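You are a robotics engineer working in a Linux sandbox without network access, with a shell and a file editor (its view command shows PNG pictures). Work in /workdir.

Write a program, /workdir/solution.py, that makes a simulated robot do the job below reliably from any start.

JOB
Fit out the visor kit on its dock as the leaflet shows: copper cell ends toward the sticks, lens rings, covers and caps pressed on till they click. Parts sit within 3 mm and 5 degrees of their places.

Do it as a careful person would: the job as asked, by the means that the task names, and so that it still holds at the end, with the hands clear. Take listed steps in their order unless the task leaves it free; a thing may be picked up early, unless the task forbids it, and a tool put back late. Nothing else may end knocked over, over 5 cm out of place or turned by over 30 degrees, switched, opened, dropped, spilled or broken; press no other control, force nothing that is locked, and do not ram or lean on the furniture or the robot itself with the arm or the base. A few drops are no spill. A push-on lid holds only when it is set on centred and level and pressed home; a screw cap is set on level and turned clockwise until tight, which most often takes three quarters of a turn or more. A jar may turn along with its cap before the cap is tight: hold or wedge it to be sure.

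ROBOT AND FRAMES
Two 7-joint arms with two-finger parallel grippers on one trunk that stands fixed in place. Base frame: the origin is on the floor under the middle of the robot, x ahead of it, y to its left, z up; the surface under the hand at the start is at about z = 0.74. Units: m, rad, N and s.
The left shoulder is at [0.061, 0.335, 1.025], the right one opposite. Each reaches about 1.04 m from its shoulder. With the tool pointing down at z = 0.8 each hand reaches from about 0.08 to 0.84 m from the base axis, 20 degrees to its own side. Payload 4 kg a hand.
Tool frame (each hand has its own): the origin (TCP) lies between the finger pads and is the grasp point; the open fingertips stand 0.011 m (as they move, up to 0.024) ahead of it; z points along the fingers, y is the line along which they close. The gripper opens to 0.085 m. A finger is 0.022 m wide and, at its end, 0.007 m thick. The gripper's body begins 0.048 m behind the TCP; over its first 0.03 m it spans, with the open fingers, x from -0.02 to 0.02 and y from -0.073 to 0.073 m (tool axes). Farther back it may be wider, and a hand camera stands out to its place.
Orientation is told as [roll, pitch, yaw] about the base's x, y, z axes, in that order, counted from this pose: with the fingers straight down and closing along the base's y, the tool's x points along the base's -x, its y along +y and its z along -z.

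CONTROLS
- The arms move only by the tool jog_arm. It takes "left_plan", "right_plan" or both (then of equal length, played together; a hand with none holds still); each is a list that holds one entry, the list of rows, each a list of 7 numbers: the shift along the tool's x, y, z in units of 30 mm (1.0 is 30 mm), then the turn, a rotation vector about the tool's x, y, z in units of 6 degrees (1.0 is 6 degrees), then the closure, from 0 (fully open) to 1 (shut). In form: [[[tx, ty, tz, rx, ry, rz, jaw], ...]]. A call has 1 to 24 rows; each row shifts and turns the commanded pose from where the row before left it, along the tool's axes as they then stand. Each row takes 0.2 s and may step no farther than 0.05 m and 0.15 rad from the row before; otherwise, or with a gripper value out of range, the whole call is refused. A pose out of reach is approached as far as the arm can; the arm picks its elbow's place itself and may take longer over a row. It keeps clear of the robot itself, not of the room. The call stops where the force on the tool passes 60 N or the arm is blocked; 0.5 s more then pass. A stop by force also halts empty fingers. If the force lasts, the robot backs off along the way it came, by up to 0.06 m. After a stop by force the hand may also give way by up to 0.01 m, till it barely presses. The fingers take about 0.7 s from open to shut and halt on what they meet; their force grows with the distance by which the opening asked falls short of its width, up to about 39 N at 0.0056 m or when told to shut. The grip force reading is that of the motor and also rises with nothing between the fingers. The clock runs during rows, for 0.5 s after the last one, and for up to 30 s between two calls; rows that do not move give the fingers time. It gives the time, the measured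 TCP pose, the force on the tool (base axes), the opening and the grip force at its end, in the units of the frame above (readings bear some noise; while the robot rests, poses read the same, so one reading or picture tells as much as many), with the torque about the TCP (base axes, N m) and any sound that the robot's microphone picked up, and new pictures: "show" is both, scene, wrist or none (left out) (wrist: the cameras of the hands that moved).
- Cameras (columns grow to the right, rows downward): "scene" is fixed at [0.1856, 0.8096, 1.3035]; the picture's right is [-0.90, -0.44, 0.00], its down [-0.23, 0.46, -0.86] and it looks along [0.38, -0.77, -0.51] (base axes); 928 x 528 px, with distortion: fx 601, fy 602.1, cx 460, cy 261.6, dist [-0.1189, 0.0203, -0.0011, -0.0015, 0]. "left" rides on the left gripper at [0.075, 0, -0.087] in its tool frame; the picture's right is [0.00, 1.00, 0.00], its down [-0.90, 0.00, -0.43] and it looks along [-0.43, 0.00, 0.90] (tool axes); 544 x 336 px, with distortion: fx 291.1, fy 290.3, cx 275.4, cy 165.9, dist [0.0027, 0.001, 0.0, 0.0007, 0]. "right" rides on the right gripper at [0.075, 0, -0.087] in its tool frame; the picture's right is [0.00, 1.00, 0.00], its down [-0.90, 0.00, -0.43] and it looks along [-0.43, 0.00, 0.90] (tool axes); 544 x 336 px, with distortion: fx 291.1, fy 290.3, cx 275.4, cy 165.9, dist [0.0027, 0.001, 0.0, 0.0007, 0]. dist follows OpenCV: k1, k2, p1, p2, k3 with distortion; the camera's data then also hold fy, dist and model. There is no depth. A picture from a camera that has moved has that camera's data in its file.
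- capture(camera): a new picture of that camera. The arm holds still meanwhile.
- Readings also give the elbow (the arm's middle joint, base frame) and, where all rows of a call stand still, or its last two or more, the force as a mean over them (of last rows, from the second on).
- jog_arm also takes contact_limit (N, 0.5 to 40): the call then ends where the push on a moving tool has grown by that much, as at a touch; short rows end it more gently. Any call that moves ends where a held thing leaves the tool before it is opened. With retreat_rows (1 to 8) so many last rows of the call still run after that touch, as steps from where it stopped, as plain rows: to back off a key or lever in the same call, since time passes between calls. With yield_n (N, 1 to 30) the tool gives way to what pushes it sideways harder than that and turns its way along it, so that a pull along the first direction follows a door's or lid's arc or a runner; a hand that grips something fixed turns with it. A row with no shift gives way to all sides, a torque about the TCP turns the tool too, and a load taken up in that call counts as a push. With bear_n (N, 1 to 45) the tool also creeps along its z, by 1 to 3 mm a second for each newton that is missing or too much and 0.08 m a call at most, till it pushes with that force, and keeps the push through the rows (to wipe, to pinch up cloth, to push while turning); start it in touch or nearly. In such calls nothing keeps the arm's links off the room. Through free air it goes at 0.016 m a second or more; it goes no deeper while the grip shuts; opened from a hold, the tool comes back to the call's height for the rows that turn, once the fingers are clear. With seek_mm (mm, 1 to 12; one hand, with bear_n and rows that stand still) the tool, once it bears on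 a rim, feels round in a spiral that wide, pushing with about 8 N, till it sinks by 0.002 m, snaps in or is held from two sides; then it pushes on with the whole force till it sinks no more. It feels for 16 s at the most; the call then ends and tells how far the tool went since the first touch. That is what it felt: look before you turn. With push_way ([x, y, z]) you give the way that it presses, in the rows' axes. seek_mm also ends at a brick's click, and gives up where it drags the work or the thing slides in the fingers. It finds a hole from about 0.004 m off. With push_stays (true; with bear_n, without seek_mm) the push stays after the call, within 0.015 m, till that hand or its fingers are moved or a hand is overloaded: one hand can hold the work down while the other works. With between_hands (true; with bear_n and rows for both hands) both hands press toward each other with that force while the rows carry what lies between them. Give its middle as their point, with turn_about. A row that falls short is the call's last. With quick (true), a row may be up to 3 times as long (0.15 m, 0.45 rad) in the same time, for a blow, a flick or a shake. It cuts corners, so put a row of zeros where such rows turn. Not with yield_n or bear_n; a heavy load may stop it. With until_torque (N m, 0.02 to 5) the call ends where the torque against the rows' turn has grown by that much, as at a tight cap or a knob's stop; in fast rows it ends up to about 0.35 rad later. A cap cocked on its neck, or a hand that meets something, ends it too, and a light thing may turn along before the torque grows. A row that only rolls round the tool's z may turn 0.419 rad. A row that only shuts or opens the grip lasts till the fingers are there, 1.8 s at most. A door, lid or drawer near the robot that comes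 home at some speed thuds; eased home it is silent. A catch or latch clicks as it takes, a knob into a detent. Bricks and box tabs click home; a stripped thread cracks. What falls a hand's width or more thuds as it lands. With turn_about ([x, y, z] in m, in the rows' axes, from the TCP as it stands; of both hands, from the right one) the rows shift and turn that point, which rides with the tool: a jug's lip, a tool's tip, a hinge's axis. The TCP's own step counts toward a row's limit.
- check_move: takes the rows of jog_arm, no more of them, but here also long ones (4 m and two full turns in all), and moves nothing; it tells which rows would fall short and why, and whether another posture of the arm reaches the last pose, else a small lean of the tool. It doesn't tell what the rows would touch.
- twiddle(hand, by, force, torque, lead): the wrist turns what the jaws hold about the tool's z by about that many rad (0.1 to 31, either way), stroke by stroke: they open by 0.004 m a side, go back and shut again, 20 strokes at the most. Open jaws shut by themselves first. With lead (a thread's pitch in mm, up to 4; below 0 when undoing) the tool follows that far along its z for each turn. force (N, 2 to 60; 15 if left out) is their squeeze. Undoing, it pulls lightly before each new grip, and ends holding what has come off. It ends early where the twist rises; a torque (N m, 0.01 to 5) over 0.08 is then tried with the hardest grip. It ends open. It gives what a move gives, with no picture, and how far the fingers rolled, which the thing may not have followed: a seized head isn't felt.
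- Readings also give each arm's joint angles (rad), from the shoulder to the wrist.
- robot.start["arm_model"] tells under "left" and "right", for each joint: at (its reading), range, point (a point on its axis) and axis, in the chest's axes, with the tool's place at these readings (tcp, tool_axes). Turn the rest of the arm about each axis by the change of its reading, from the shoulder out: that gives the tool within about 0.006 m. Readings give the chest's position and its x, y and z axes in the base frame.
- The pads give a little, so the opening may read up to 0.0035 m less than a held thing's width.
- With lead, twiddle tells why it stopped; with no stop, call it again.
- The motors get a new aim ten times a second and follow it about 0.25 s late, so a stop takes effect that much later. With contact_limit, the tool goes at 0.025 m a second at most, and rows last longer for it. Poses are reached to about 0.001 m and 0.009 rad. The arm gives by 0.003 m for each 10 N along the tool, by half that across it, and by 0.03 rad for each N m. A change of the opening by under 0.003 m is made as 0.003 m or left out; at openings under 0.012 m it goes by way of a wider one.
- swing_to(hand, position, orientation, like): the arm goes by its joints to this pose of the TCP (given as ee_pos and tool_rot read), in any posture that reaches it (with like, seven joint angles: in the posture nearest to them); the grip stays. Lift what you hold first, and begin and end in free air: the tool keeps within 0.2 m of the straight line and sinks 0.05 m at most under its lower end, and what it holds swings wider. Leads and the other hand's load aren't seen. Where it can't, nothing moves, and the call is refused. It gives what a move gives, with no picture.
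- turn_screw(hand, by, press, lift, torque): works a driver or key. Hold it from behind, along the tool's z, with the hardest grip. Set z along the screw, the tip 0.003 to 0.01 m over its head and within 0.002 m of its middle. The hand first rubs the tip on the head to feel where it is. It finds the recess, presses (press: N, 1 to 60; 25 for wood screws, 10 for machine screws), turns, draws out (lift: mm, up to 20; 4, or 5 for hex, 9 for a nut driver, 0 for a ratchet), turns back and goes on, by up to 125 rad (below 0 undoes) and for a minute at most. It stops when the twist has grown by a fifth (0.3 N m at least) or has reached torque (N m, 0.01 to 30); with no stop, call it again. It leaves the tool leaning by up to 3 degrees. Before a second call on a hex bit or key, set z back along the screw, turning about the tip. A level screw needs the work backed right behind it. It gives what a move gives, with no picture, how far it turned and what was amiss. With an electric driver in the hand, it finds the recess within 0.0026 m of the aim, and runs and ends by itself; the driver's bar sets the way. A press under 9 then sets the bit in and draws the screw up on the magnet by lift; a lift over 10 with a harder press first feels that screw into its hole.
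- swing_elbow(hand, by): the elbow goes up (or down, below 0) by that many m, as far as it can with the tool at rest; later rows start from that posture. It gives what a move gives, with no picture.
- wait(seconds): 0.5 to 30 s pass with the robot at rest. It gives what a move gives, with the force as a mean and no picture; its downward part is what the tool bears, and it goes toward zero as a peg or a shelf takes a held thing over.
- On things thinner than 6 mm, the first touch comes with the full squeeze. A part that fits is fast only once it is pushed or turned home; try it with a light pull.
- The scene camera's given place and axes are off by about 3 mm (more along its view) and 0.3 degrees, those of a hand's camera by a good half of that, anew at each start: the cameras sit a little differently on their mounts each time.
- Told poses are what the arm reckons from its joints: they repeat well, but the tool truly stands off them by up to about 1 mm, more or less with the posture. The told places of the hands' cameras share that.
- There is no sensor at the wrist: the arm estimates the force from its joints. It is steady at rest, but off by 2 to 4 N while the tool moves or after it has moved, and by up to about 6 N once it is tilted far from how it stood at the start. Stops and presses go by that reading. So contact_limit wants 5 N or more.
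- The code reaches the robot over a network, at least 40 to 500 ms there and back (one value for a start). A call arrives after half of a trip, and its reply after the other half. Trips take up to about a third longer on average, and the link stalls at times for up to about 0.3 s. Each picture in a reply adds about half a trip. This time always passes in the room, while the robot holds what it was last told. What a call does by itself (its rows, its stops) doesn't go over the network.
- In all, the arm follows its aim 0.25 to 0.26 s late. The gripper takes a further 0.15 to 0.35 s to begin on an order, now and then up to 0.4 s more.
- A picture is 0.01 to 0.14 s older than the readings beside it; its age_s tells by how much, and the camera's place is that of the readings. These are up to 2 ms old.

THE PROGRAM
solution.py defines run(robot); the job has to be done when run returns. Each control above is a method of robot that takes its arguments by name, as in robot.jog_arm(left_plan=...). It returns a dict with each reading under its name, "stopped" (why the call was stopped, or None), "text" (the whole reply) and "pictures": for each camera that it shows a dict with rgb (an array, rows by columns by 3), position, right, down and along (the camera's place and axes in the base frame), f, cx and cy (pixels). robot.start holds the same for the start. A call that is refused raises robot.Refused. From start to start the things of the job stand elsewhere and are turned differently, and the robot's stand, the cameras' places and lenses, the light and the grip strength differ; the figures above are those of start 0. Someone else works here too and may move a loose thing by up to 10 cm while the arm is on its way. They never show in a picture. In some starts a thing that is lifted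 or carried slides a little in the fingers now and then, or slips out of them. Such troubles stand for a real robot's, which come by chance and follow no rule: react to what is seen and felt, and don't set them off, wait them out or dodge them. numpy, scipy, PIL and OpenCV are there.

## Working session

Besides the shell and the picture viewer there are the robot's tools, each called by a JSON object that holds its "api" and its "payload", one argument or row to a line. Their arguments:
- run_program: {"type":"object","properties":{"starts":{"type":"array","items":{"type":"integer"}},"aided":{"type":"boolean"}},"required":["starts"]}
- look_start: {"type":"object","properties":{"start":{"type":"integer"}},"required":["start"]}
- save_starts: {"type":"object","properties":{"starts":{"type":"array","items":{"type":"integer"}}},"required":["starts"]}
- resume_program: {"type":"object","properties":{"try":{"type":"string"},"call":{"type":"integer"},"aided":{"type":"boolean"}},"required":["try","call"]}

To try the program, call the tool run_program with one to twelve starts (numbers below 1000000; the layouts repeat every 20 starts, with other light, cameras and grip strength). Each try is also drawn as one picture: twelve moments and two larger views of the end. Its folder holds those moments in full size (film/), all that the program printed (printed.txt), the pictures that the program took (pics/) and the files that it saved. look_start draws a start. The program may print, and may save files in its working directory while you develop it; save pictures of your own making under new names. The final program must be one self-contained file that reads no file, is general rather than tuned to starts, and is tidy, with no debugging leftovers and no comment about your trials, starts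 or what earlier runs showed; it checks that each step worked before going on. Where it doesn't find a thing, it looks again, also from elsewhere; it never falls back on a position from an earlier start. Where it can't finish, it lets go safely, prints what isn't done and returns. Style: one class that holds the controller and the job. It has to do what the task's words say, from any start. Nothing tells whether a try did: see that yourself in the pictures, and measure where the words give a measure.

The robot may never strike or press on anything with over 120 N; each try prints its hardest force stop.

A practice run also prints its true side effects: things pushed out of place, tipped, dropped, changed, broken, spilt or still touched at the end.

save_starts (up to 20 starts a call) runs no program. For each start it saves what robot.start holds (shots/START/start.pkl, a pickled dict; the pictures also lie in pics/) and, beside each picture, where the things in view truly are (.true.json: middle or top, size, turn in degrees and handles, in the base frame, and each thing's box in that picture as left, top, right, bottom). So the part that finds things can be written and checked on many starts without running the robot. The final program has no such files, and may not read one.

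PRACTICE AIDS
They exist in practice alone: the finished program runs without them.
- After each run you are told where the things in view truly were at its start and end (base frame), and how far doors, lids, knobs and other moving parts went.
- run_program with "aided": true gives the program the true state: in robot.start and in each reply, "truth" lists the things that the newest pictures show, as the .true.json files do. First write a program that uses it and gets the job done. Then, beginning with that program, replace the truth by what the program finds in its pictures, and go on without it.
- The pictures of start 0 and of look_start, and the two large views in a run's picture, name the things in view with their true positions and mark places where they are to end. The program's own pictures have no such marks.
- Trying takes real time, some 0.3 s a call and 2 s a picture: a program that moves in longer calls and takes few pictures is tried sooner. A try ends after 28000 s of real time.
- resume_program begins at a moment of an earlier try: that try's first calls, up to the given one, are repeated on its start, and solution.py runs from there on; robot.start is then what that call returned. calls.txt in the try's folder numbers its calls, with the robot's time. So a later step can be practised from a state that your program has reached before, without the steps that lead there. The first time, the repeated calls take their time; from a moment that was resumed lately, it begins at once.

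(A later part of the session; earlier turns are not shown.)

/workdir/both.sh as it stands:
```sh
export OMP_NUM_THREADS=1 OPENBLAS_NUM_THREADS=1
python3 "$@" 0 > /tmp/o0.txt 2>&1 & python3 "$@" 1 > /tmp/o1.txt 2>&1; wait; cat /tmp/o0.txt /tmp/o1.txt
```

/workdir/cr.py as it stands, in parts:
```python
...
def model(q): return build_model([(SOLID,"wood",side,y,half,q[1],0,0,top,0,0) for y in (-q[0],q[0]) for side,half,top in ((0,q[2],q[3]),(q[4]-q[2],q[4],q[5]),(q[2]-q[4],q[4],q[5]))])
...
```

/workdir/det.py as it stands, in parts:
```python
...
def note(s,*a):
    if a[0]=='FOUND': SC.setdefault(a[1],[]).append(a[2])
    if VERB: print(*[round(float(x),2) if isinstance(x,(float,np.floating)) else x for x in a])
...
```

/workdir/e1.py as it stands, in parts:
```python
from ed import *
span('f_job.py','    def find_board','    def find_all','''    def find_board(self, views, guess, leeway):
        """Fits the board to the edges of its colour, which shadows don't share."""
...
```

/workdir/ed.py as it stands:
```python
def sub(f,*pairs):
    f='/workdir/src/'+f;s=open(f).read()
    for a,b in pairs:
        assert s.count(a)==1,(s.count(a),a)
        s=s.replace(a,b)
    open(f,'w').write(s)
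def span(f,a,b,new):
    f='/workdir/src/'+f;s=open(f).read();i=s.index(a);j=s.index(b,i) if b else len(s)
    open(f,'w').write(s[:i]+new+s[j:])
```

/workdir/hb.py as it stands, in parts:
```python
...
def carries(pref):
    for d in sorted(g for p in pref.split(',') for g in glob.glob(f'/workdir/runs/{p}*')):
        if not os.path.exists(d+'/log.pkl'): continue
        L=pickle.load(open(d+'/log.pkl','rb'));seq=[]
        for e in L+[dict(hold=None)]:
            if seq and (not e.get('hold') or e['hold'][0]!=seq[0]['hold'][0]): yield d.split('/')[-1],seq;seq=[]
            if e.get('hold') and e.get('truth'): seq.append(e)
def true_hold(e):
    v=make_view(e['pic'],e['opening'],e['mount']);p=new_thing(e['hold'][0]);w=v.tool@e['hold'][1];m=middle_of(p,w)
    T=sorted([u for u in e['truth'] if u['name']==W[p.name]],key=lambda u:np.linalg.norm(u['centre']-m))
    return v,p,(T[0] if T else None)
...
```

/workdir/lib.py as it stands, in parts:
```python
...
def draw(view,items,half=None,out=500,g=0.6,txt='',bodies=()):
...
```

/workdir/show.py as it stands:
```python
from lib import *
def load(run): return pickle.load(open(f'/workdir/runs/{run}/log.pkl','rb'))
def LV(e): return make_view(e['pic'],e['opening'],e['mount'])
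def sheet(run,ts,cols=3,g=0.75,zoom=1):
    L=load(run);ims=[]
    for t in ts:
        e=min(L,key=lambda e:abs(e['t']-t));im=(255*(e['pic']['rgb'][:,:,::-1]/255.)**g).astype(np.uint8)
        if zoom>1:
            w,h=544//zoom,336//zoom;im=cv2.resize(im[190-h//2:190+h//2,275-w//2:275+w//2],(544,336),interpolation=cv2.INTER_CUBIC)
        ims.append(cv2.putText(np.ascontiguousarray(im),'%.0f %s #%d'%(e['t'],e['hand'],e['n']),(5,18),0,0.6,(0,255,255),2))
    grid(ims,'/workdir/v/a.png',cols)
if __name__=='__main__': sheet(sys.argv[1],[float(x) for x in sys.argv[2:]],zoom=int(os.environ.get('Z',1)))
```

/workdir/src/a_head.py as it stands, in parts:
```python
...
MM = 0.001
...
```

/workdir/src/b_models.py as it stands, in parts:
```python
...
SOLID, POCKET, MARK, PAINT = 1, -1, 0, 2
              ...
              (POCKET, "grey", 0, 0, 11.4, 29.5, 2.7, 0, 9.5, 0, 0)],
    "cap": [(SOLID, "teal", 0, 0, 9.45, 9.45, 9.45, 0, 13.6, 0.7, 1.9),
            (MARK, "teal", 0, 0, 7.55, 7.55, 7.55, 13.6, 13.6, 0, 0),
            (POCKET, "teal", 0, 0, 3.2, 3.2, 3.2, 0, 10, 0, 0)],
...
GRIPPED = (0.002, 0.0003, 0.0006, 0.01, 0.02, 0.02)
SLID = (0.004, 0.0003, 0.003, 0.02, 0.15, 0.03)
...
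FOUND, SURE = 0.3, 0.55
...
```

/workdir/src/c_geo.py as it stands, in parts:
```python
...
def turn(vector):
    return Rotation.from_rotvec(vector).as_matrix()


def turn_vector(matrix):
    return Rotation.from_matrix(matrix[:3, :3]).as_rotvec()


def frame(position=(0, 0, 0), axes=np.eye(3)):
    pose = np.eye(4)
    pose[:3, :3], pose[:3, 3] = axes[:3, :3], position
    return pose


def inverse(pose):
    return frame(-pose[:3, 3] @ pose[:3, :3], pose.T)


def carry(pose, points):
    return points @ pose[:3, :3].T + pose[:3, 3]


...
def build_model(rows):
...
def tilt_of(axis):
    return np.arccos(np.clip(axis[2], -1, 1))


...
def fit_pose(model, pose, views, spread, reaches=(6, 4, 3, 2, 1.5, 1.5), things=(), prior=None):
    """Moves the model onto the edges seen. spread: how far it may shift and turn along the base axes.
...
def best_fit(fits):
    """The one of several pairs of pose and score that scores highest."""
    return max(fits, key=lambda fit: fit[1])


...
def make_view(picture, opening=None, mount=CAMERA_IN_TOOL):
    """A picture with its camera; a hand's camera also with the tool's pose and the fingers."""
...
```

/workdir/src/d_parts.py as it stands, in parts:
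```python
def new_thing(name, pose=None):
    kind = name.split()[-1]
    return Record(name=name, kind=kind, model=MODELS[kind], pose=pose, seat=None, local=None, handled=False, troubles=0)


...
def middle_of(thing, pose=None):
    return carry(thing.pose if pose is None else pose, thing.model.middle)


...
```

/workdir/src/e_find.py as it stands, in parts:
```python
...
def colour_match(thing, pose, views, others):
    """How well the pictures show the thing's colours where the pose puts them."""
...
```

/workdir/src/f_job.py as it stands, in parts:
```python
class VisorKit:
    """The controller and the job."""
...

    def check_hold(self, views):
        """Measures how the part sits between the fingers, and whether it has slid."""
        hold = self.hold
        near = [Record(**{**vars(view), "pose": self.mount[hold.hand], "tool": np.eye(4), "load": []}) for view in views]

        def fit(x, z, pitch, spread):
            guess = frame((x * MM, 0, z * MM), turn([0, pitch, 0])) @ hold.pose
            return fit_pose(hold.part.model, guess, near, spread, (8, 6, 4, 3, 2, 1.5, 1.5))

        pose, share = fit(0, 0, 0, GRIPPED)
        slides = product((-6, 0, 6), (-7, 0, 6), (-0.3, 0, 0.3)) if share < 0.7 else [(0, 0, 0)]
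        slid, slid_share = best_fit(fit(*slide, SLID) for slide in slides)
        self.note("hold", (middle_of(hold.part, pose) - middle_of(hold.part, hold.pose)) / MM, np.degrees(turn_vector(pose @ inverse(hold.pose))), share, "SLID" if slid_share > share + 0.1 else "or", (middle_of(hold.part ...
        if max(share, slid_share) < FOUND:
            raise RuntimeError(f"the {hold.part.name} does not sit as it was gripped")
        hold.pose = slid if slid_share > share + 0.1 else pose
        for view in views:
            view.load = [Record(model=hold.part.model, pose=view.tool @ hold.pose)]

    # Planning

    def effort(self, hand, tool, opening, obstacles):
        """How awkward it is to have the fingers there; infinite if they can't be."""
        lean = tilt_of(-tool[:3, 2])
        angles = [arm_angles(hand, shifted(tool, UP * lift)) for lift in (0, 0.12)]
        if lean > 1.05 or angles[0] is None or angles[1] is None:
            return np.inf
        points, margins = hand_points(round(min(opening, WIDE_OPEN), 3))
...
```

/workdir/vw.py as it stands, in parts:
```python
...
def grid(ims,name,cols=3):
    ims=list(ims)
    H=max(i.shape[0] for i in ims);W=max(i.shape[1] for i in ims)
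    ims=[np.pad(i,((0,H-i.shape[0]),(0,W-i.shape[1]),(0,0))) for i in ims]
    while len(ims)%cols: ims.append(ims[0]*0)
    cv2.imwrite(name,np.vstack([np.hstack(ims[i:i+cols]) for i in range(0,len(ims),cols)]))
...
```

View /workdir/v/a.png

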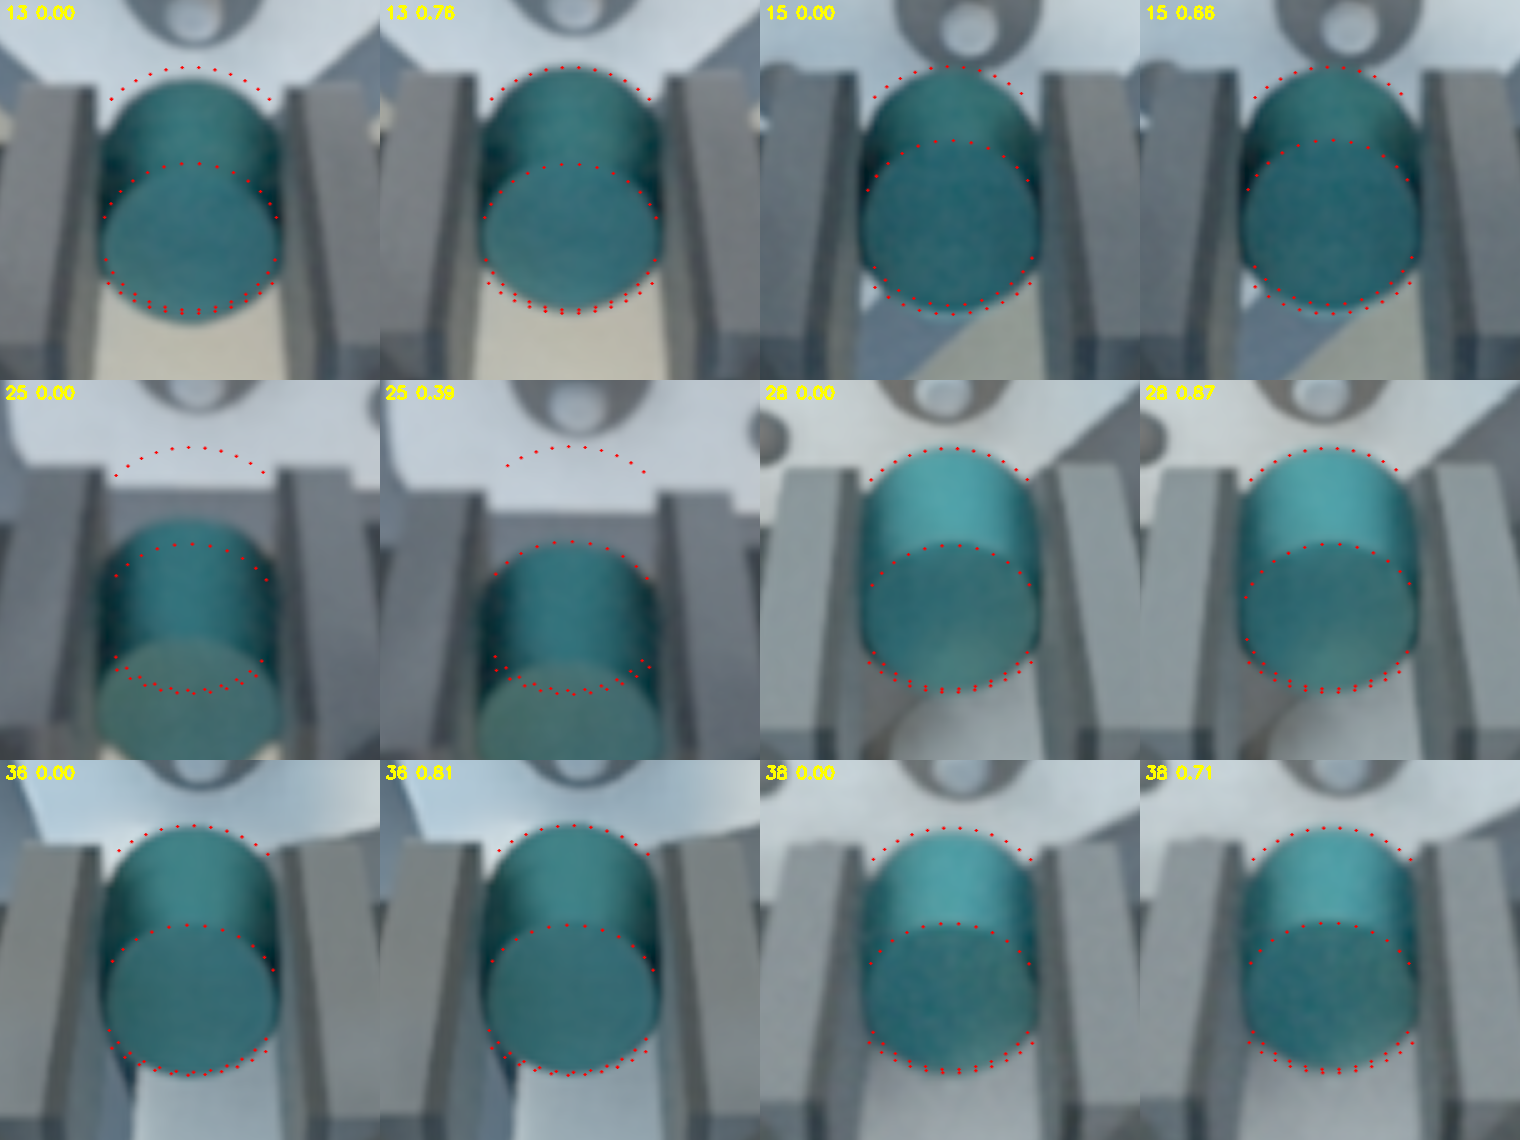

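```bash
cd /workdir && cat > cf.py <<'E'
from hb import *
import itertools
half=int(sys.argv[1]);D=[]
for run,seq in carries('012,017'):
    if seq[0]['hold'][0]!='cap' or len(seq)<3: continue
    R=[true_hold(e) for e in seq[:2]];P=seq[0]['hold'][1];p=R[0][1]
    if any(r[2] is None for r in R): continue
    d=np.mean([(u['centre']-middle_of(p,v.tool@P))@v.tool[:3,:3]/MM for v,_,u in R],0)
    if np.linalg.norm(d)>2.5 or R[0][2]['tilt']>3: continue
    near=[]
    for e in seq[:2]:
        v=make_view(e['pic'],e['opening'],e['mount']);v.pose,v.tool=e['mount'],np.eye(4);near.append(v)
    D.append((P,near))
if half==0: print(len(D),R[0][2])
for i,(r,h,c) in enumerate(itertools.product((9.2,9.45,9.7),(12.6,13.1,13.6),(0.01,0.6,1.2))):
    if i%2!=half: continue
    m=build_model([(SOLID,'teal',0,0,r,r,r,0,h,0.7,c),(MARK,'teal',0,0,r-c,r-c,r-c,h,h,0,0),(POCKET,'teal',0,0,3.2,3.2,3.2,0,10,0,0)])
    o=[]
    for P,near in D:
        a,sa=fit_pose(m,P,near,GRIPPED,(8,6,4,3,2,1.5,1.5));b,sb=fit_pose(m,P,near,SLID,(8,6,4,3,2,1.5,1.5))
        o.append([sa,sb,*((carry(a,m.middle)-carry(P,m.middle))/MM)[[0,2]],*((carry(b,m.middle)-carry(P,m.middle))/MM)[[0,2]],np.degrees(turn_vector(b@inverse(P)))[1]])
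    print(r,h,c,np.mean(o,0).round(2),np.std(o,0).round(2))
E
bash both.sh cf.py | sort
```

```text
27 {'name': 'stick cap', 'centre': [0.567, 0.28, 0.86], 'size': [0.019, 0.019, 0.014], 'yaw': -60.0, 'tilt': 1, 'foot_top_z': [0.853, 0.867]}
9.2 12.6 0.01 [ 0.53  0.59 -0.13  0.24 -0.66  0.77  3.38] [0.16 0.19 0.55 0.12 0.98 1.17 7.96]
9.2 12.6 0.6 [ 0.63  0.64 -0.35 -0.   -0.81  0.46  6.44] [0.12 0.16 0.49 0.09 0.73 0.91 0.86]
9.2 12.6 1.2 [ 0.65  0.7  -0.88 -0.04  0.02 -1.04  3.05] [0.08 0.11 0.53 0.05 0.6  0.75 0.51]
9.2 13.1 0.01 [ 0.44  0.55  0.24  0.21 -1.18  1.8   3.33] [0.17 0.25 0.57 0.12 1.23 1.54 7.89]
9.2 13.1 0.6 [ 0.56  0.66 -0.26  0.18 -1.36  1.56  5.82] [0.13 0.19 0.47 0.13 0.72 0.87 0.82]
9.2 13.1 1.2 [ 0.66  0.7  -0.61  0.01 -0.41 -0.1   2.54] [0.1  0.12 0.49 0.07 0.59 0.66 0.45]
9.2 13.6 0.01 [ 0.44  0.52  0.73  0.09 -1.97  3.16  5.06] [0.11 0.24 0.52 0.07 1.51 2.05 6.77]
9.2 13.6 0.6 [ 0.48  0.67 -0.08  0.27 -2.    2.77  5.13] [0.1  0.19 0.46 0.13 0.73 0.89 0.76]
9.2 13.6 1.2 [ 0.65  0.72 -0.44  0.12 -0.9   0.89  1.92] [0.13 0.12 0.48 0.11 0.58 0.62 0.43]
9.45 12.6 0.01 [ 0.43  0.62  0.27  0.1  -0.9   1.19  0.09] [ 0.12  0.18  0.58  0.08  1.48  1.84 10.24]
9.45 12.6 0.6 [ 0.54  0.65 -0.39  0.2  -1.48  1.49  6.05] [0.12 0.13 0.5  0.12 0.88 1.17 4.29]
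9.45 12.6 1.2 [ 0.58  0.66 -0.79 -0.01 -0.87  0.19  3.97] [0.07 0.1  0.5  0.08 0.65 0.87 0.61]
9.45 13.1 0.01 [ 0.45  0.61  0.67  0.06 -1.37  2.13  0.37] [ 0.11  0.18  0.52  0.07  1.72  2.25 10.33]
9.45 13.1 0.6 [ 0.45  0.63 -0.06  0.17 -2.05  2.56  5.97] [0.11 0.17 0.59 0.13 0.95 1.42 3.26]
9.45 13.1 1.2 [ 0.54  0.68 -0.67  0.13 -1.37  1.21  3.34] [0.1  0.11 0.48 0.12 0.66 0.85 0.56]
9.45 13.6 0.01 [ 0.46  0.58  1.    0.08 -1.81  3.01  1.  ] [ 0.11  0.23  0.63  0.08  1.94  2.67 10.66]
9.45 13.6 0.6 [ 0.45  0.64  0.46  0.04 -2.74  3.84  5.24] [0.1  0.16 0.58 0.07 1.03 1.54 3.17]
9.45 13.6 1.2 [ 0.48  0.67 -0.6   0.31 -1.93  2.29  2.65] [0.13 0.11 0.45 0.17 0.7  0.97 0.53]
9.7 12.6 0.01 [ 0.44  0.62  0.52  0.06 -1.36  1.91 -3.  ] [ 0.1   0.22  0.57  0.08  1.76  2.2  11.5 ]
9.7 12.6 0.6 [ 0.43  0.6  -0.03  0.08 -1.58  1.76  2.8 ] [0.13 0.17 0.69 0.09 1.09 1.28 8.27]
9.7 12.6 1.2 [ 0.5   0.63 -0.76  0.13 -1.74  1.46  4.72] [0.08 0.12 0.49 0.11 0.66 0.91 1.12]
9.7 13.1 0.01 [ 0.44  0.62  0.87  0.08 -1.97  3.   -1.39] [ 0.11  0.2   0.61  0.08  1.82  2.47 12.09]
9.7 13.1 0.6 [ 0.45  0.6   0.37  0.03 -2.15  2.85  2.78] [0.1  0.18 0.64 0.06 1.22 1.5  8.  ]
9.7 13.1 1.2 [ 0.43  0.62 -0.56  0.21 -2.3   2.55  4.08] [0.11 0.14 0.51 0.12 0.65 0.91 1.03]
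9.7 13.6 0.01 [ 0.42  0.59  1.11  0.1  -2.36  3.86 -0.79] [ 0.12  0.25  0.7   0.08  2.18  3.01 12.35]
9.7 13.6 0.6 [ 0.45  0.52  0.69  0.07 -3.05  4.38  3.65] [0.1  0.22 0.69 0.06 1.45 1.98 6.87]
9.7 13.6 1.2 [ 0.41  0.63 -0.28  0.11 -2.92  3.71  3.36] [0.09 0.13 0.52 0.14 0.67 0.98 0.96]
```

```bash
cd /workdir && sed -i 's/for i,(r,h,c) in enumerate(itertools.product(.*/for i,(r,h,c,f) in enumerate(itertools.product((8.9,9.1,9.3),(13.3,13.7),(1.1,1.4,1.7),(0.01,0.7))):/; s/0,h,0.7,c)/0,h,f,c)/; s/print(r,h,c,/print(r,h,c,f,/' cf.py && sed -i 's/if i%2!=half: continue/if (i\/\/2)%2!=half: continue/' cf.py && bash both.sh cf.py | sort
```

```text
27 {'name': 'stick cap', 'centre': [0.567, 0.28, 0.86], 'size': [0.019, 0.019, 0.014], 'yaw': -60.0, 'tilt': 1, 'foot_top_z': [0.853, 0.867]}
8.9 13.3 1.1 0.01 [ 0.76  0.78 -0.49 -0.1  -0.11 -0.56  1.09] [0.11 0.1  0.49 0.08 0.62 0.63 0.56]
8.9 13.3 1.1 0.7 [ 0.7   0.76 -0.43 -0.13  0.57 -1.32  1.93] [0.09 0.1  0.49 0.08 0.59 0.68 0.57]
8.9 13.3 1.4 0.01 [ 0.79  0.77 -0.4  -0.21  0.51 -1.54 -0.61] [0.09 0.09 0.51 0.12 0.58 0.84 0.6 ]
8.9 13.3 1.4 0.7 [ 0.71  0.75 -0.33 -0.23  1.15 -2.28  0.16] [0.07 0.09 0.51 0.11 0.7  1.07 0.57]
8.9 13.3 1.7 0.01 [ 0.66  0.75 -0.31 -0.17  1.12 -2.46 -2.42] [0.05 0.07 0.53 0.1  0.64 0.88 0.67]
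8.9 13.3 1.7 0.7 [ 0.62  0.74 -0.13 -0.15  1.75 -3.2  -1.67] [0.06 0.06 0.52 0.1  0.76 1.18 0.64]
8.9 13.7 1.1 0.01 [ 0.76  0.78 -0.39  0.03 -0.51  0.24  0.56] [0.1  0.1  0.48 0.11 0.62 0.65 0.58]
8.9 13.7 1.1 0.7 [ 0.74  0.77 -0.22 -0.08  0.22 -0.59  1.45] [0.09 0.1  0.48 0.08 0.6  0.63 0.55]
8.9 13.7 1.4 0.01 [ 0.8   0.78 -0.28 -0.15  0.16 -0.8  -1.08] [0.09 0.09 0.49 0.11 0.54 0.65 0.63]
8.9 13.7 1.4 0.7 [ 0.76  0.76 -0.14 -0.19  0.81 -1.54 -0.25] [0.08 0.09 0.5  0.12 0.64 0.92 0.58]
8.9 13.7 1.7 0.01 [ 0.68  0.75 -0.25 -0.16  0.76 -1.72 -2.89] [0.06 0.07 0.52 0.09 0.62 0.77 0.74]
8.9 13.7 1.7 0.7 [ 0.66  0.75 -0.03 -0.15  1.42 -2.49 -2.1 ] [0.05 0.07 0.51 0.09 0.69 0.99 0.65]
9.1 13.3 1.1 0.01 [ 0.67  0.75 -0.65  0.12 -1.13  0.89  1.66] [0.13 0.11 0.49 0.12 0.63 0.65 0.46]
9.1 13.3 1.1 0.7 [ 0.67  0.72 -0.48  0.02 -0.36 -0.01  2.54] [0.12 0.12 0.49 0.07 0.6  0.64 0.48]
9.1 13.3 1.4 0.01 [ 0.74  0.74 -0.55 -0.07 -0.45 -0.21 -0.  ] [0.1  0.1  0.49 0.11 0.57 0.6  0.44]
9.1 13.3 1.4 0.7 [ 0.71  0.72 -0.43 -0.14  0.28 -1.06  0.84] [0.1  0.1  0.49 0.12 0.61 0.74 0.44]
9.1 13.3 1.7 0.01 [ 0.75  0.75 -0.47 -0.15  0.15 -1.13 -1.7 ] [0.09 0.09 0.51 0.12 0.64 0.95 0.58]
9.1 13.3 1.7 0.7 [ 0.7   0.74 -0.33 -0.18  0.81 -1.9  -0.87] [0.08 0.09 0.51 0.11 0.76 1.16 0.58]
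9.1 13.7 1.1 0.01 [ 0.64  0.75 -0.59  0.27 -1.55  1.71  1.13] [0.13 0.11 0.5  0.19 0.68 0.74 0.49]
9.1 13.7 1.1 0.7 [ 0.68  0.72 -0.35  0.12 -0.76  0.81  2.05] [0.12 0.11 0.48 0.11 0.59 0.6  0.44]
9.1 13.7 1.4 0.01 [ 0.73  0.74 -0.48  0.07 -0.83  0.58 -0.53] [0.1  0.1  0.48 0.1  0.61 0.59 0.44]
9.1 13.7 1.4 0.7 [ 0.73  0.73 -0.28 -0.05 -0.1  -0.26  0.37] [0.09 0.1  0.48 0.1  0.58 0.62 0.41]
9.1 13.7 1.7 0.01 [ 0.74  0.76 -0.41 -0.08 -0.22 -0.38 -2.26] [0.1  0.08 0.5  0.11 0.58 0.67 0.56]
9.1 13.7 1.7 0.7 [ 0.75  0.74 -0.19 -0.15  0.45 -1.13 -1.32] [0.1  0.09 0.49 0.12 0.7  1.01 0.56]
9.3 13.3 1.1 0.01 [ 0.54  0.72 -0.82  0.3  -2.    2.07  2.19] [0.15 0.12 0.48 0.2  0.76 0.99 0.45]
9.3 13.3 1.1 0.7 [ 0.57  0.7  -0.55  0.13 -1.17  1.12  3.16] [0.09 0.12 0.48 0.11 0.67 0.85 0.5 ]
9.3 13.3 1.4 0.01 [ 0.67  0.71 -0.74  0.13 -1.29  0.91  0.5 ] [0.1  0.11 0.49 0.14 0.75 1.06 0.47]
9.3 13.3 1.4 0.7 [ 0.68  0.71 -0.56  0.01 -0.63  0.23  1.49] [0.1  0.1  0.48 0.08 0.55 0.65 0.44]
9.3 13.3 1.7 0.01 [ 0.72  0.74 -0.63 -0.04 -0.76  0.1  -1.12] [0.1  0.09 0.49 0.13 0.58 0.66 0.41]
9.3 13.3 1.7 0.7 [ 0.72  0.71 -0.47 -0.13 -0.04 -0.73 -0.26] [0.1  0.1  0.49 0.14 0.63 0.82 0.41]
9.3 13.7 1.1 0.01 [ 0.49  0.72 -0.69  0.34 -2.44  2.91  1.62] [0.16 0.12 0.43 0.21 0.86 1.17 0.44]
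9.3 13.7 1.1 0.7 [ 0.53  0.71 -0.5   0.29 -1.61  1.96  2.61] [0.12 0.12 0.46 0.18 0.69 0.93 0.46]
9.3 13.7 1.4 0.01 [ 0.63  0.72 -0.66  0.25 -1.66  1.66 -0.06] [0.1  0.11 0.5  0.2  0.85 1.24 0.48]
9.3 13.7 1.4 0.7 [ 0.67  0.71 -0.44  0.12 -0.93  0.85  0.91] [0.1  0.11 0.47 0.13 0.71 1.03 0.5 ]
9.3 13.7 1.7 0.01 [ 0.69  0.75 -0.58  0.11 -1.13  0.85 -1.65] [0.09 0.09 0.49 0.11 0.58 0.63 0.44]
9.3 13.7 1.7 0.7 [ 0.71  0.72 -0.35 -0.04 -0.44  0.08 -0.71] [0.1  0.1  0.48 0.13 0.59 0.71 0.39]
```

```bash
cd /workdir && python3 - <<'E'
from ed import *
sub('b_models.py',('''(SOLID, "teal", 0, 0, 9.45, 9.45, 9.45, 0, 13.6, 0.7, 1.9),
            (MARK, "teal", 0, 0, 7.55, 7.55, 7.55, 13.6, 13.6, 0, 0),''','''(SOLID, "teal", 0, 0, 9.2, 9.2, 9.2, 0, 13.7, 0.7, 1.5),
            (MARK, "teal", 0, 0, 7.7, 7.7, 7.7, 13.7, 13.7, 0, 0),'''))
E
time bash both.sh hb2.py; cat close.py | head -40; cat det.py | head -60
```

```text
1217 240 pad [-0.  0.  7. -1.] -> [-0.  0.  1.  1.] 0.51 SLID 0.62 0.63 or 0.64
122 457 cover [ 2.  0.  0. -8.] -> [ 2.  0. -2.  1.] 0.47 SLID 0.68 0.67 SLID 0.77
127 653 cap [ 0.  0. -2.  0.] -> [-1.  0.  1.  0.] 0.68 or 0.70 0.66 SLID 0.78
129 525 cover [ 1.  1. -2. -4.] -> [ 0.  1. -2. -4.] 0.69 or 0.75 0.70 or 0.70
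1723 880 cap [ -3.   1.   2. -43.] -> [  6.   0.  -8. -43.] 0.49 or 0.56 0.48 SLID 0.61
1725 534 cap [ -0.  -0. -11.  -6.] -> [ 1. -0. -2. -2.] 0.35 SLID 0.83 0.75 or 0.71
1728 641 cap [ 1.  0.  0. -0.] -> [ 1.  0. -2. -0.] 0.66 SLID 0.81 0.81 or 0.75
1732 364 cell [-3. -1. -0.  0.] -> [-2. -1.  1.  0.] 0.93 or 0.95 0.93 or 0.96
1732 1041 cap [ 0. -1. -0. -0.] -> [ 1. -1. -2. -0.] 0.56 SLID 0.72 0.70 or 0.74
1738 330 cell [-0. -1. -2.  0.] -> [-1. -1.  1.  0.] 0.85 SLID 0.95 0.93 or 0.93
1212 417 cell [-2. -1. -0.  0.] -> [-2. -1.  1.  0.] 0.83 or 0.89 0.80 or 0.89
1213 251 wand [ 0. -0. -1. -1.] -> [ 2. -1. -3.  0.] 0.63 SLID 0.78 0.76 or 0.76
1214 438 cover [ 1.  0. -2. -5.] -> [ 1.  0. -1. -3.] 0.74 or 0.78 0.78 or 0.79
1217 610 cap [-0. -1.  0. -0.] -> [ 2. -1. -3. -0.] 0.68 SLID 0.83 0.81 or 0.71
129 248 pad [ 1.  1.  7. -8.] -> [-4.  1. 14. -8.] 0.44 SLID 0.63 0.61 or 0.63
1732 429 cell [ 1.  0. -5.  0.] -> [-1.  0.  1.  0.] 0.69 SLID 0.89 0.87 or 0.87
1732 991 cap [-1.  1. -1. -0.] -> [ 1.  1. -2. -1.] 0.62 SLID 0.75 0.68 or 0.68
1738 223 pad [ 1.  1.  6. -0.] -> [ 0.  1. -0.  1.] 0.47 SLID 0.60 0.55 or 0.60
1738 639 cap [-1.  0. -1. -1.] -> [ 0.  0. -2. -0.] 0.70 SLID 0.83 0.79 or 0.76
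# close-up benchmark: free fit and refine from a perturbed true pose, on flat-lying parts
from det import *
import collections
P=pickle.load(open('poses.pkl','rb'));R=collections.defaultdict(list);rng=np.random.default_rng(0)
for nm,L in logs():
    k=VisorKit(NS(start=ST));free=[k.board,k.dock,*k.parts]
    for n,p in P[nm]: [t for t in free if t.name==n and t.pose is None][0].pose=p
    for i in range(9,len(L)-1,2):
        es=L[i:i+2];vs=[V(e,nm) for e in es];tcp=vs[0].tool[:3,3]
        for t in es[1]['truth']:
            if NAME.get(t['name']) in(None,'board','dock') or t['tilt']>0 and t['name']!='battery cell' or np.linalg.norm((t['centre']-tcp)[:2])>.07: continue
            th=min([x for x in k.parts if x.name==NAME[t['name']]],key=lambda x:np.linalg.norm(middle_of(x)-t['centre']))
            if np.linalg.norm(middle_of(th)-t['centre'])>.005 or abs(th.pose[2,2] if th.kind=='cell' else 0)>.03: continue
            if not any(np.linalg.norm(np.subtract(u['centre'],t['centre']))<.001 for u in es[0]['truth']): continue
            g=k.resting_poses(th,th.pose)[0];z=middle_of(th,g)[2];g2=spun(th,shifted(g,rng.normal(0,.001,3)),rng.normal(0,.02,3))
            f,sh=fit_pose(th.model,g2,vs,(.005,)*3+(.1,)*3,np.geomspace(7,1.5,6),k.things(th));f=unrolled(th,f)
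            sc,p=k.judge(th,g2,vs)
            R[th.kind].append((np.degrees(np.linalg.norm(f[2,:3]-g[2,:3])),(middle_of(th,f)[2]-z)/MM,np.linalg.norm((middle_of(th,f)-t['centre'])[:2])/MM,sh,np.linalg.norm((middle_of(th,p)-t['centre'])[:2])/MM,np.degrees(np.linalg.norm(p[2,:3]-g[2,:3])),sc))
for kd,a in sorted(R.items()):
    a=np.array(a);print('%-6s %2d free tilt %.1f/%.1f z %.2f±%.2f xy %.2f share %.2f/%.2f | judge xy %.2f/%.1f tilt %.1f score %.2f/%.2f'%(kd,len(a),np.median(a[:,0]),a[:,0].max(),a[:,1].mean(),a[:,1].std(),np.median(a[:,2]),np.median(a[:,3]),a[:,3].min(),np.median(a[:,4]),a[:,4].max(),a[:,5].max(),np.median(a[:,6]),a[:,6].min()))
from show import *
from types import SimpleNamespace as NS
NAME={'charging dock':'dock','trial visor':'visor','face pad':'pad','control wand':'wand','battery cell':'cell','cell cover':'cover','stick cap':'cap','red lens ring':'red ring','blue lens ring':'blue ring','power pack':'pack','visor kit board':'board'}
VERB=int(os.environ.get('VERB',0));SC={}
def note(s,*a):
    if a[0]=='FOUND': SC.setdefault(a[1],[]).append(a[2])
    if VERB: print(*[round(float(x),2) if isinstance(x,(float,np.floating)) else x for x in a])
VisorKit.note=note
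ST=logs()[0][1][0]['state']
def surveys():
    for f in sorted(glob.glob('runs/00[78]*/log.pkl')+glob.glob('runs/01[27]*/log.pkl')):
        nm=f.split('/')[1]
        def get(f=f,nm=nm):
            L=pickle.load(open(f,'rb'));k=VisorKit(NS(start=ST))
            for h in HANDS: k.tool[h]=k.rest_pose(h)
            if nm<'009': es=L[1:9];vs=[V(e,nm) for e in es]
            else: es=L[:8];vs=[make_view(e['pic'],e['opening'],[x for x in L if x['hand']==e['hand']][-1]['mount']) for e in es]
            T=list({(t['name'],tuple(np.round(t['centre'],2))):t for e in es for t in e['truth'] if t['name'] in NAME}.values())
            return k,vs,T
        yield nm,get
def compare(k,T):
    out=[];seen={}
    for th in [k.board,k.dock,*sorted(k.parts,key=lambda part:(part.kind=="cover",-part.model.half.max()))]:
        i=seen[th.name]=seen.get(th.name,-1)+1;sc=SC[th.name][i]
        if th.pose is None: out.append(f'!{th.name} none');continue
        t=min([t for t in T if NAME[t['name']]==th.name],key=lambda t:np.linalg.norm(t['centre']-middle_of(th)))
        d=(middle_of(th)-t['centre'])/MM;P=th.pose[:3,:3]@(turn([np.pi/2,0,0]) if th.kind=='cell' else np.eye(3))
        tl=np.degrees(tilt_of(P[:,2]));yaw=np.degrees(np.arctan2(-P[0,1],P[1,1]));per={'cover':180,'pack':180,'cell':180 if t['tilt']>90 else 360}.get(th.kind,360)
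        dy=0 if th.kind in('cap','ring') else (yaw-t['yaw']+per/2)%per-per/2
        bad=np.linalg.norm(d)>3.3 or abs(dy)>3 or (abs(tl-t['tilt'])>3 and th.kind!='cell') or sc<.4 and th is not k.board
        if bad: out.append('%s %.2f d%s yaw%.0f tilt %.0f/%d'%(th.name,sc,np.round(d).astype(int),dy,tl,t['tilt']))
    return out
if __name__=='__main__':
  for i,(nm,get) in enumerate(surveys()):
    if (sys.argv[1] in('0','1') and i%2==int(sys.argv[1])) or nm in sys.argv[1:]:
        k,vs,T=get();t0=time.time();SC.clear();k.find_board(vs);k.find_all(vs);print(nm,round(time.time()-t0),'; '.join(compare(k,T)),flush=True)
real	0m42.765s
user	1m19.935s
sys	0m0.995s
```

```bash
cd /workdir && python3 - <<'E'
from ed import *
sub('f_job.py',('''        slides = product((-6, 0, 6), (-7, 0, 6), (-0.3, 0, 0.3)) if share < 0.7 else [(0, 0, 0)]
''','''        pitches = np.arange(-2, 3) * min(6 * MM / hold.part.model.half.max(), 0.35)
        slides = product((-6, 0, 6), (-7, 0, 6), pitches) if share < 0.7 else [(0, 0, 0)]
'''))
E
time bash both.sh hb2.py; python3 -c "
import pickle,numpy as np,collections
np.set_printoptions(precision=2,suppress=True,linewidth=200)
S=collections.defaultdict(list)
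for h in (0,1):
    for k,v in pickle.load(open(f'/tmp/h{h}.pkl','rb')).items(): S[k]+=v
for k,v in S.items(): v=np.array(v);print(k,len(v),'med',np.median(v,0),'mad',1.48*np.median(np.abs(v-np.median(v,0)),0)[4:])
"
```

```text
1213 207 pad [ 1.  0. -0.  0.] -> [-2.  0.  1.  2.] 0.48 or 0.54 0.46 SLID 0.57
1217 240 pad [-0.  0.  7. -1.] -> [-0.  0.  2.  2.] 0.51 SLID 0.64 0.60 or 0.65
122 457 cover [ 2.  0.  0. -8.] -> [ 2.  0. -2.  1.] 0.47 SLID 0.68 0.67 SLID 0.77
127 653 cap [ 0.  0. -2.  0.] -> [-1.  0.  1.  0.] 0.68 or 0.70 0.66 SLID 0.78
129 525 cover [ 1.  1. -2. -4.] -> [ 0.  1. -2. -4.] 0.69 or 0.73 0.70 or 0.70
1723 880 cap [ -3.   1.   2. -43.] -> [ -0.   1.  -1. -14.] 0.49 SLID 0.62 0.62 or 0.69
1725 534 cap [ -0.  -0. -11.  -6.] -> [ 1. -0. -2. -2.] 0.35 SLID 0.83 0.75 or 0.71
1728 641 cap [ 1.  0.  0. -0.] -> [ 1.  0. -1. -0.] 0.66 SLID 0.82 0.79 or 0.74
1732 364 cell [-3. -1. -0.  0.] -> [-2. -1.  1.  0.] 0.93 or 0.95 0.93 or 0.96
1732 1041 cap [ 0. -1. -0. -0.] -> [ 1. -1. -2. -0.] 0.56 SLID 0.72 0.70 or 0.74
1738 330 cell [-0. -1. -2.  0.] -> [-1. -1.  1.  0.] 0.85 SLID 0.95 0.93 or 0.93
1212 417 cell [-2. -1. -0.  0.] -> [-2. -1.  1.  0.] 0.83 or 0.89 0.80 or 0.89
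1213 73 visor [ 0.  1.  1. -0.] -> [-0.  1. -1. -0.] 0.54 SLID 0.65 0.66 or 0.66
1213 251 wand [ 0. -0. -1. -1.] -> [ 2. -1. -3.  0.] 0.63 SLID 0.78 0.76 or 0.76
1214 438 cover [ 1.  0. -2. -5.] -> [ 1.  0. -1. -3.] 0.74 or 0.78 0.78 or 0.79
1217 610 cap [-0. -1.  0. -0.] -> [ 2. -1. -3. -0.] 0.68 SLID 0.83 0.81 or 0.71
129 248 pad [ 1.  1.  7. -8.] -> [ 0.  1. 14. -8.] 0.44 SLID 0.63 0.61 or 0.63
1732 429 cell [ 1.  0. -5.  0.] -> [-1.  0.  1.  0.] 0.69 SLID 0.89 0.86 or 0.86
1732 991 cap [-1.  1. -1. -0.] -> [ 1.  1. -2. -1.] 0.62 SLID 0.75 0.68 or 0.68
1738 223 pad [ 1.  1.  6. -0.] -> [-2.  1.  4.  1.] 0.47 SLID 0.64 0.59 or 0.58
1738 639 cap [-1.  0. -1. -1.] -> [ 0.  0. -2. -0.] 0.70 SLID 0.83 0.79 or 0.76
visor 16 med [-0.52  0.03  0.52 -0.09 -0.36  0.07 -0.98  0.09  0.7 ] mad [0.93 0.81 0.27 0.35 0.06]
ring 32 med [-0.19  0.03  0.07  0.09 -0.31  0.05  0.65  0.08  0.8 ] mad [0.62 0.6  0.42 0.34 0.04]
wand 32 med [-0.64 -0.04 -0.34 -0.22 -0.44 -0.21 -0.1   0.46  0.79] mad [0.75 0.49 0.65 0.48 0.06]
cell 31 med [-0.19  0.04 -0.21  0.   -0.39  0.02  0.41  0.    0.86] mad [0.95 0.89 0.42 0.   0.07]
cover 32 med [-0.07 -0.08 -0.29 -0.25 -0.09 -0.02 -0.66  0.05  0.71] mad [1.03 0.56 0.48 0.84 0.05]
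cap 30 med [-0.   -0.1  -0.7  -0.05  0.33 -0.09 -0.52 -0.24  0.75] mad [1.16 0.57 0.66 0.36 0.08]
pack 16 med [-0.1   0.03 -0.16 -0.13 -0.08  0.05  0.43 -0.11  0.88] mad [0.71 0.58 0.28 0.37 0.04]
pad 16 med [-0.26  0.13  0.23 -0.01 -0.24  0.16  0.33  0.13  0.7 ] mad [0.63 0.92 0.61 0.53 0.06]
real	1m5.071s
user	2m0.060s
sys	0m0.804s
```

```bash
cd /workdir && cat > hb4.py <<'E'
from hb import *
import det
want=[a.split(':') for a in sys.argv[1:]];ims=[]
for run,seq in carries('012,017'):
    if [run[1:3]+run[9:],str(round(seq[0]['t']))] not in want: continue
    k=VisorKit(det.NS(start=det.ST));hand=seq[0]['hand'];k.mount[hand]=seq[0]['mount'];p=new_thing(seq[0]['hold'][0]);P=seq[0]['hold'][1]
    k.hold=Record(hand=hand,part=p,pose=P.copy());R=[true_hold(e) for e in seq];vs=[r[0] for r in R]
    for v,_,u in R: print(((u['centre']-middle_of(p,v.tool@P))@v.tool[:3,:3]/MM).round(1),u['tilt'],round(np.degrees(tilt_of((v.tool@P)[:3,2]))))
    k.note=lambda *a:print(*a);k.check_hold(vs[:2])
    for v in vs: v.load=[]
    print(P.round(3))
    ims+=[draw(vs[1],[(p.model,vs[1].tool@q)],out=700,txt=run[9:],g=.5) for q in (P,k.hold.pose)]
grid(ims,'/workdir/v/a.png',2)
E
python3 hb4.py 129:248 1738:223
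```

```text
[0.9 0.9 7.4] 10 2
[1.5 0.5 7.9] 10 3
[0.8 1.1 6.9] 10 3
hold [ 0.74 -0.14  0.31] [-0.03  0.07  0.57] 0.43650565 SLID [ 0.67 -0.39 -6.93] [ 0.8  -0.4   0.12] 0.6337767
[[ 1.   -0.   -0.   -0.  ]
 [-0.   -1.    0.   -0.04]
 [ 0.    0.   -1.    0.04]
 [ 0.    0.    0.    1.  ]]
[1.  1.1 6. ] 1 0
[0.  0.5 6.3] 0 0
[0.5 0.7 5.9] 1 1
hold [ 0.84 -0.08 -0.06] [ 0.36 -0.63 -0.08] 0.46947178 SLID [ 2.6  -0.19  1.37] [1.2  0.08 0.48] 0.6356396
[[ 0.98 -0.    0.17 -0.  ]
 [-0.   -1.   -0.   -0.04]
 [ 0.17 -0.   -0.98  0.04]
 [ 0.    0.    0.    1.  ]]
```

View /workdir/v/a.png

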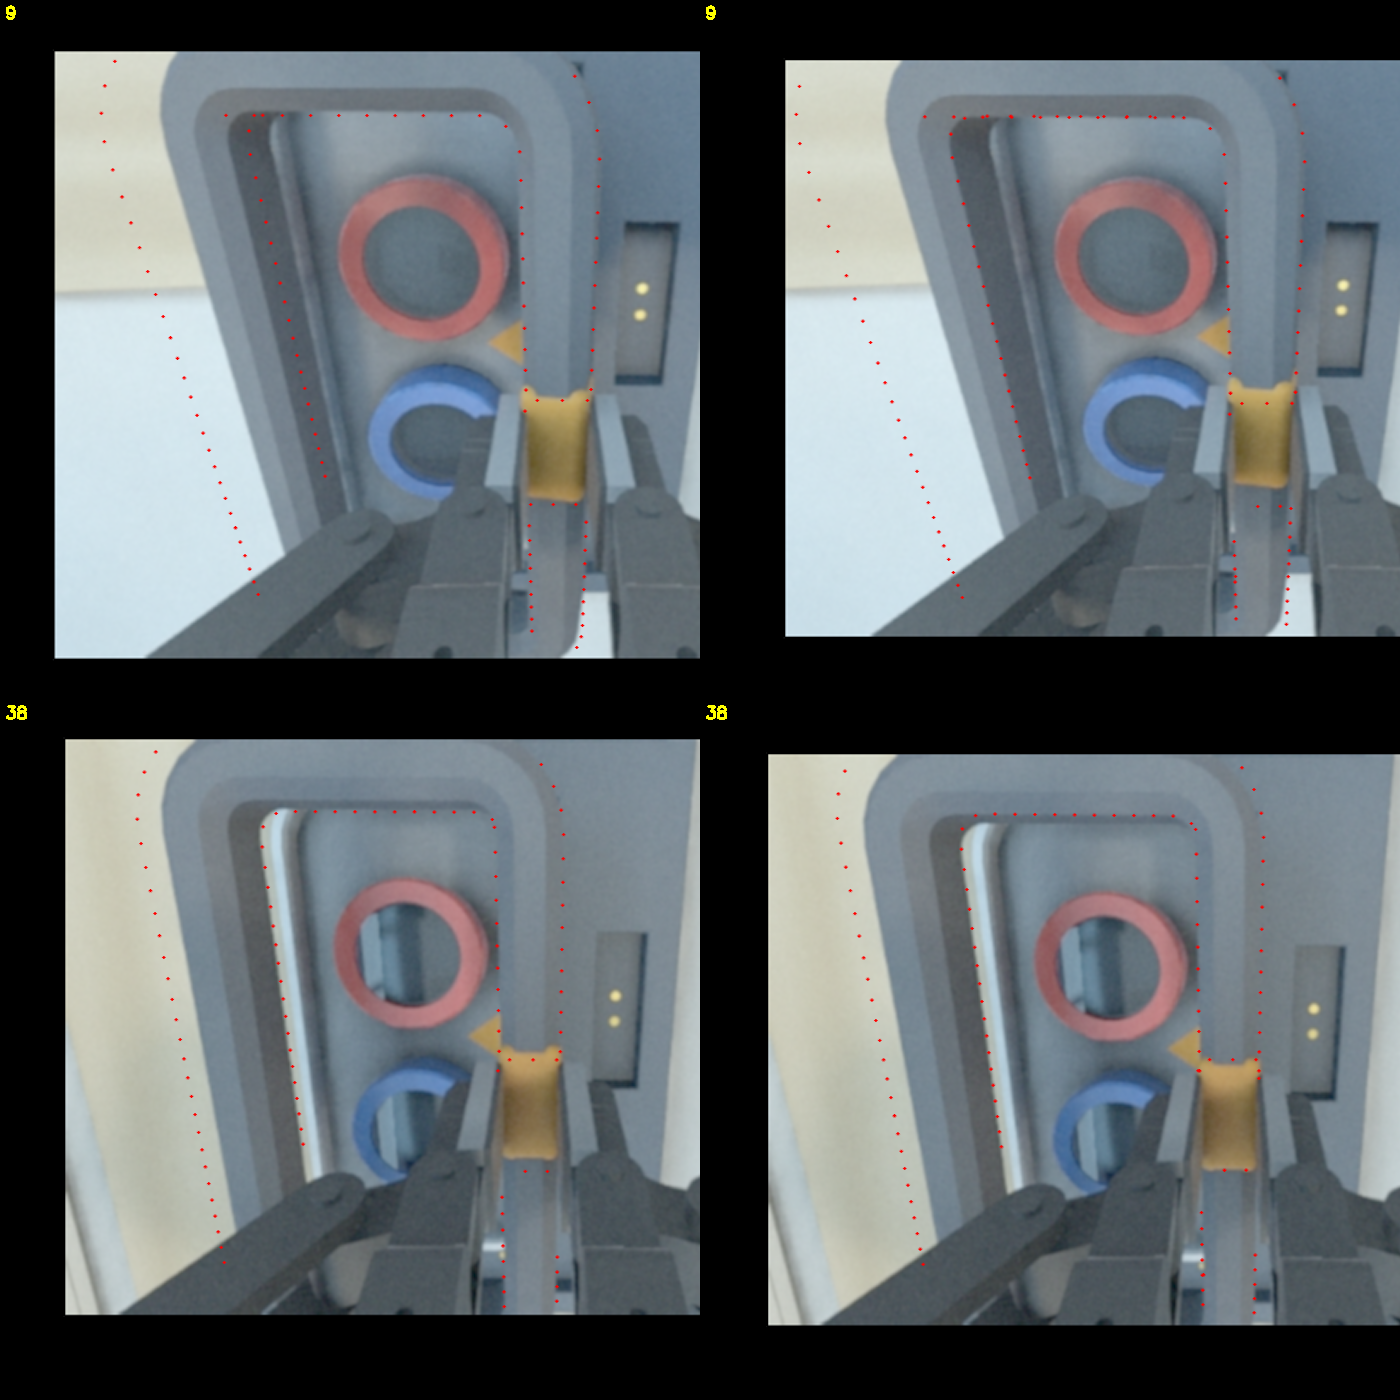

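```bash
cd /workdir && python3 - <<'E'
from ed import *
span('f_job.py','    def check_hold(self, views):','    # Planning','''    def check_hold(self, views):
        """Measures how the part sits between the fingers, and whether it has slid or drooped."""
        hold, part = self.hold, self.hold.part
        near = [Record(**{**vars(view), "pose": self.mount[hold.hand], "tool": np.eye(4), "load": []}) for view in views]

        def fit(x, z, droop, pitch, spread):
            guess = frame((x * MM, 0, z * MM), turn([droop, pitch, 0])) @ hold.pose
            pose, share = fit_pose(part.model, guess, near, spread, (8, 6, 4, 3, 2, 1.5, 1.5))
            return pose, share * colour_match(part, views[-1].tool @ pose, views[-1:], []) ** 0.7

        pose, score = fit(0, 0, 0, 0, GRIPPED)
        pitches = np.arange(-2, 3) * min(6 * MM / part.model.half.max(), 0.35)
        droops = (-0.18, -0.09, 0.09, 0.18) if part.kind == "pad" else ()
        slides = [*product((-6, 0, 6), (-7, 0, 6), (0,), pitches), *product((0,), (0, 5), droops, pitches[1:4])]
        slid, slid_score = best_fit(fit(*slide, SLID) for slide in (slides if score < 0.6 else [(0, 0, 0, 0)]))
        self.note("hold", (middle_of(part, pose) - middle_of(part, hold.pose)) / MM, np.degrees(turn_vector(pose @ inverse(hold.pose))), score, "SLID" if slid_score > score + 0.1 else "or", (middle_of(part, slid) - middle_of(part, hold.pose)) / MM, np.degrees(turn_vector(slid @ inverse(hold.pose))), slid_score)  #DEV
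        if max(score, slid_score) < FOUND:
            raise RuntimeError(f"the {part.name} does not sit as it was gripped")
        hold.pose = slid if slid_score > score + 0.1 else pose
        for view in views:
            view.load = [Record(model=part.model, pose=view.tool @ hold.pose)]

''')
E
cat > hs.py <<'E'
import pickle,numpy as np,collections
np.set_printoptions(precision=2,suppress=True,linewidth=200)
S=collections.defaultdict(list)
for h in (0,1):
    for k,v in pickle.load(open(f'/tmp/h{h}.pkl','rb')).items(): S[k]+=v
for k,v in S.items(): v=np.array(v);print(k,len(v),'med',np.median(v,0)[4:],'mad',1.48*np.median(np.abs(v-np.median(v,0)),0)[4:],'min',v[:,-1].min().round(2))
E
time bash both.sh hb2.py; python3 hs.py
```

```text
012_start12 581 the cap does not sit as it was gripped
012_start15 513 the cap does not sit as it was gripped
1217 240 pad [-0.  0.  7. -1.] -> [-0.  0.  2.  2.] 0.35 SLID 0.47 0.44 or 0.49
122 457 cover [ 2.  0.  0. -8.] -> [ 0.  1.  0. -2.] 0.40 SLID 0.58 0.58 or 0.67
129 525 cover [ 1.  1. -2. -4.] -> [ 0.  1. -2. -4.] 0.57 or 0.58 0.58 or 0.62
017_start23 880 the cap does not sit as it was gripped
1725 534 cap [ -0.  -0. -11.  -6.] -> [ 1. -0. -2. -2.] 0.16 SLID 0.38 0.50 or 0.50
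1728 641 cap [ 1.  0.  0. -0.] -> [ 1.  0. -1. -0.] 0.47 SLID 0.61 0.59 or 0.59
017_start30 598 the cap does not sit as it was gripped
1732 364 cell [-3. -1. -0.  0.] -> [-2. -1.  1.  0.] 0.57 or 0.58 0.57 or 0.58
1212 417 cell [-2. -1. -0.  0.] -> [-2. -1.  1.  0.] 0.49 or 0.55 0.48 or 0.53
1213 251 wand [ 0. -0. -1. -1.] -> [ 2. -1. -3.  0.] 0.49 SLID 0.61 0.58 or 0.58
1214 438 cover [ 1.  0. -2. -5.] -> [ 1.  0. -1. -3.] 0.67 or 0.71 0.70 or 0.71
012_start15 359 the cell does not sit as it was gripped
012_start15 557 the cap does not sit as it was gripped
1217 610 cap [-0. -1.  0. -0.] -> [ 2. -1. -3. -0.] 0.54 SLID 0.67 0.66 or 0.58
129 248 pad [ 1.  1.  7. -8.] -> [ 1. -1. -3. -4.] 0.31 SLID 0.51 0.50 or 0.50
1732 429 cell [ 1.  0. -5.  0.] -> [-1.  0.  1.  0.] 0.32 SLID 0.42 0.42 or 0.42
017_start32 991 the cap does not sit as it was gripped
1738 223 pad [ 1.  1.  6. -0.] -> [ 0.  1. -0.  1.] 0.37 SLID 0.51 0.47 or 0.56
visor 16 med [-0.36  0.07 -0.96  0.14  0.58] mad [0.93 0.83 0.29 0.38 0.1 ] min 0.46
ring 32 med [-0.31  0.05  0.65  0.08  0.65] mad [0.62 0.6  0.42 0.34 0.05] min 0.46
wand 32 med [-0.44 -0.21 -0.1   0.46  0.61] mad [0.75 0.49 0.65 0.48 0.06] min 0.31
cell 30 med [-0.23  0.05  0.36  0.    0.5 ] mad [1.09 0.92 0.46 0.   0.07] min 0.36
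cover 32 med [-0.09 -0.02 -0.62  0.02  0.57] mad [0.97 0.63 0.48 0.84 0.1 ] min 0.32
pack 16 med [-0.08  0.05  0.43 -0.11  0.71] mad [0.71 0.58 0.28 0.37 0.08] min 0.37
pad 16 med [0.02 0.06 0.19 0.13 0.53] mad [0.4  0.81 0.45 0.53 0.07] min 0.38
cap 24 med [ 0.42 -0.13 -0.44 -0.17  0.47] mad [1.12 0.56 0.55 0.38 0.08] min 0.35
real	2m34.163s
user	4m55.885s
sys	0m1.115s
```

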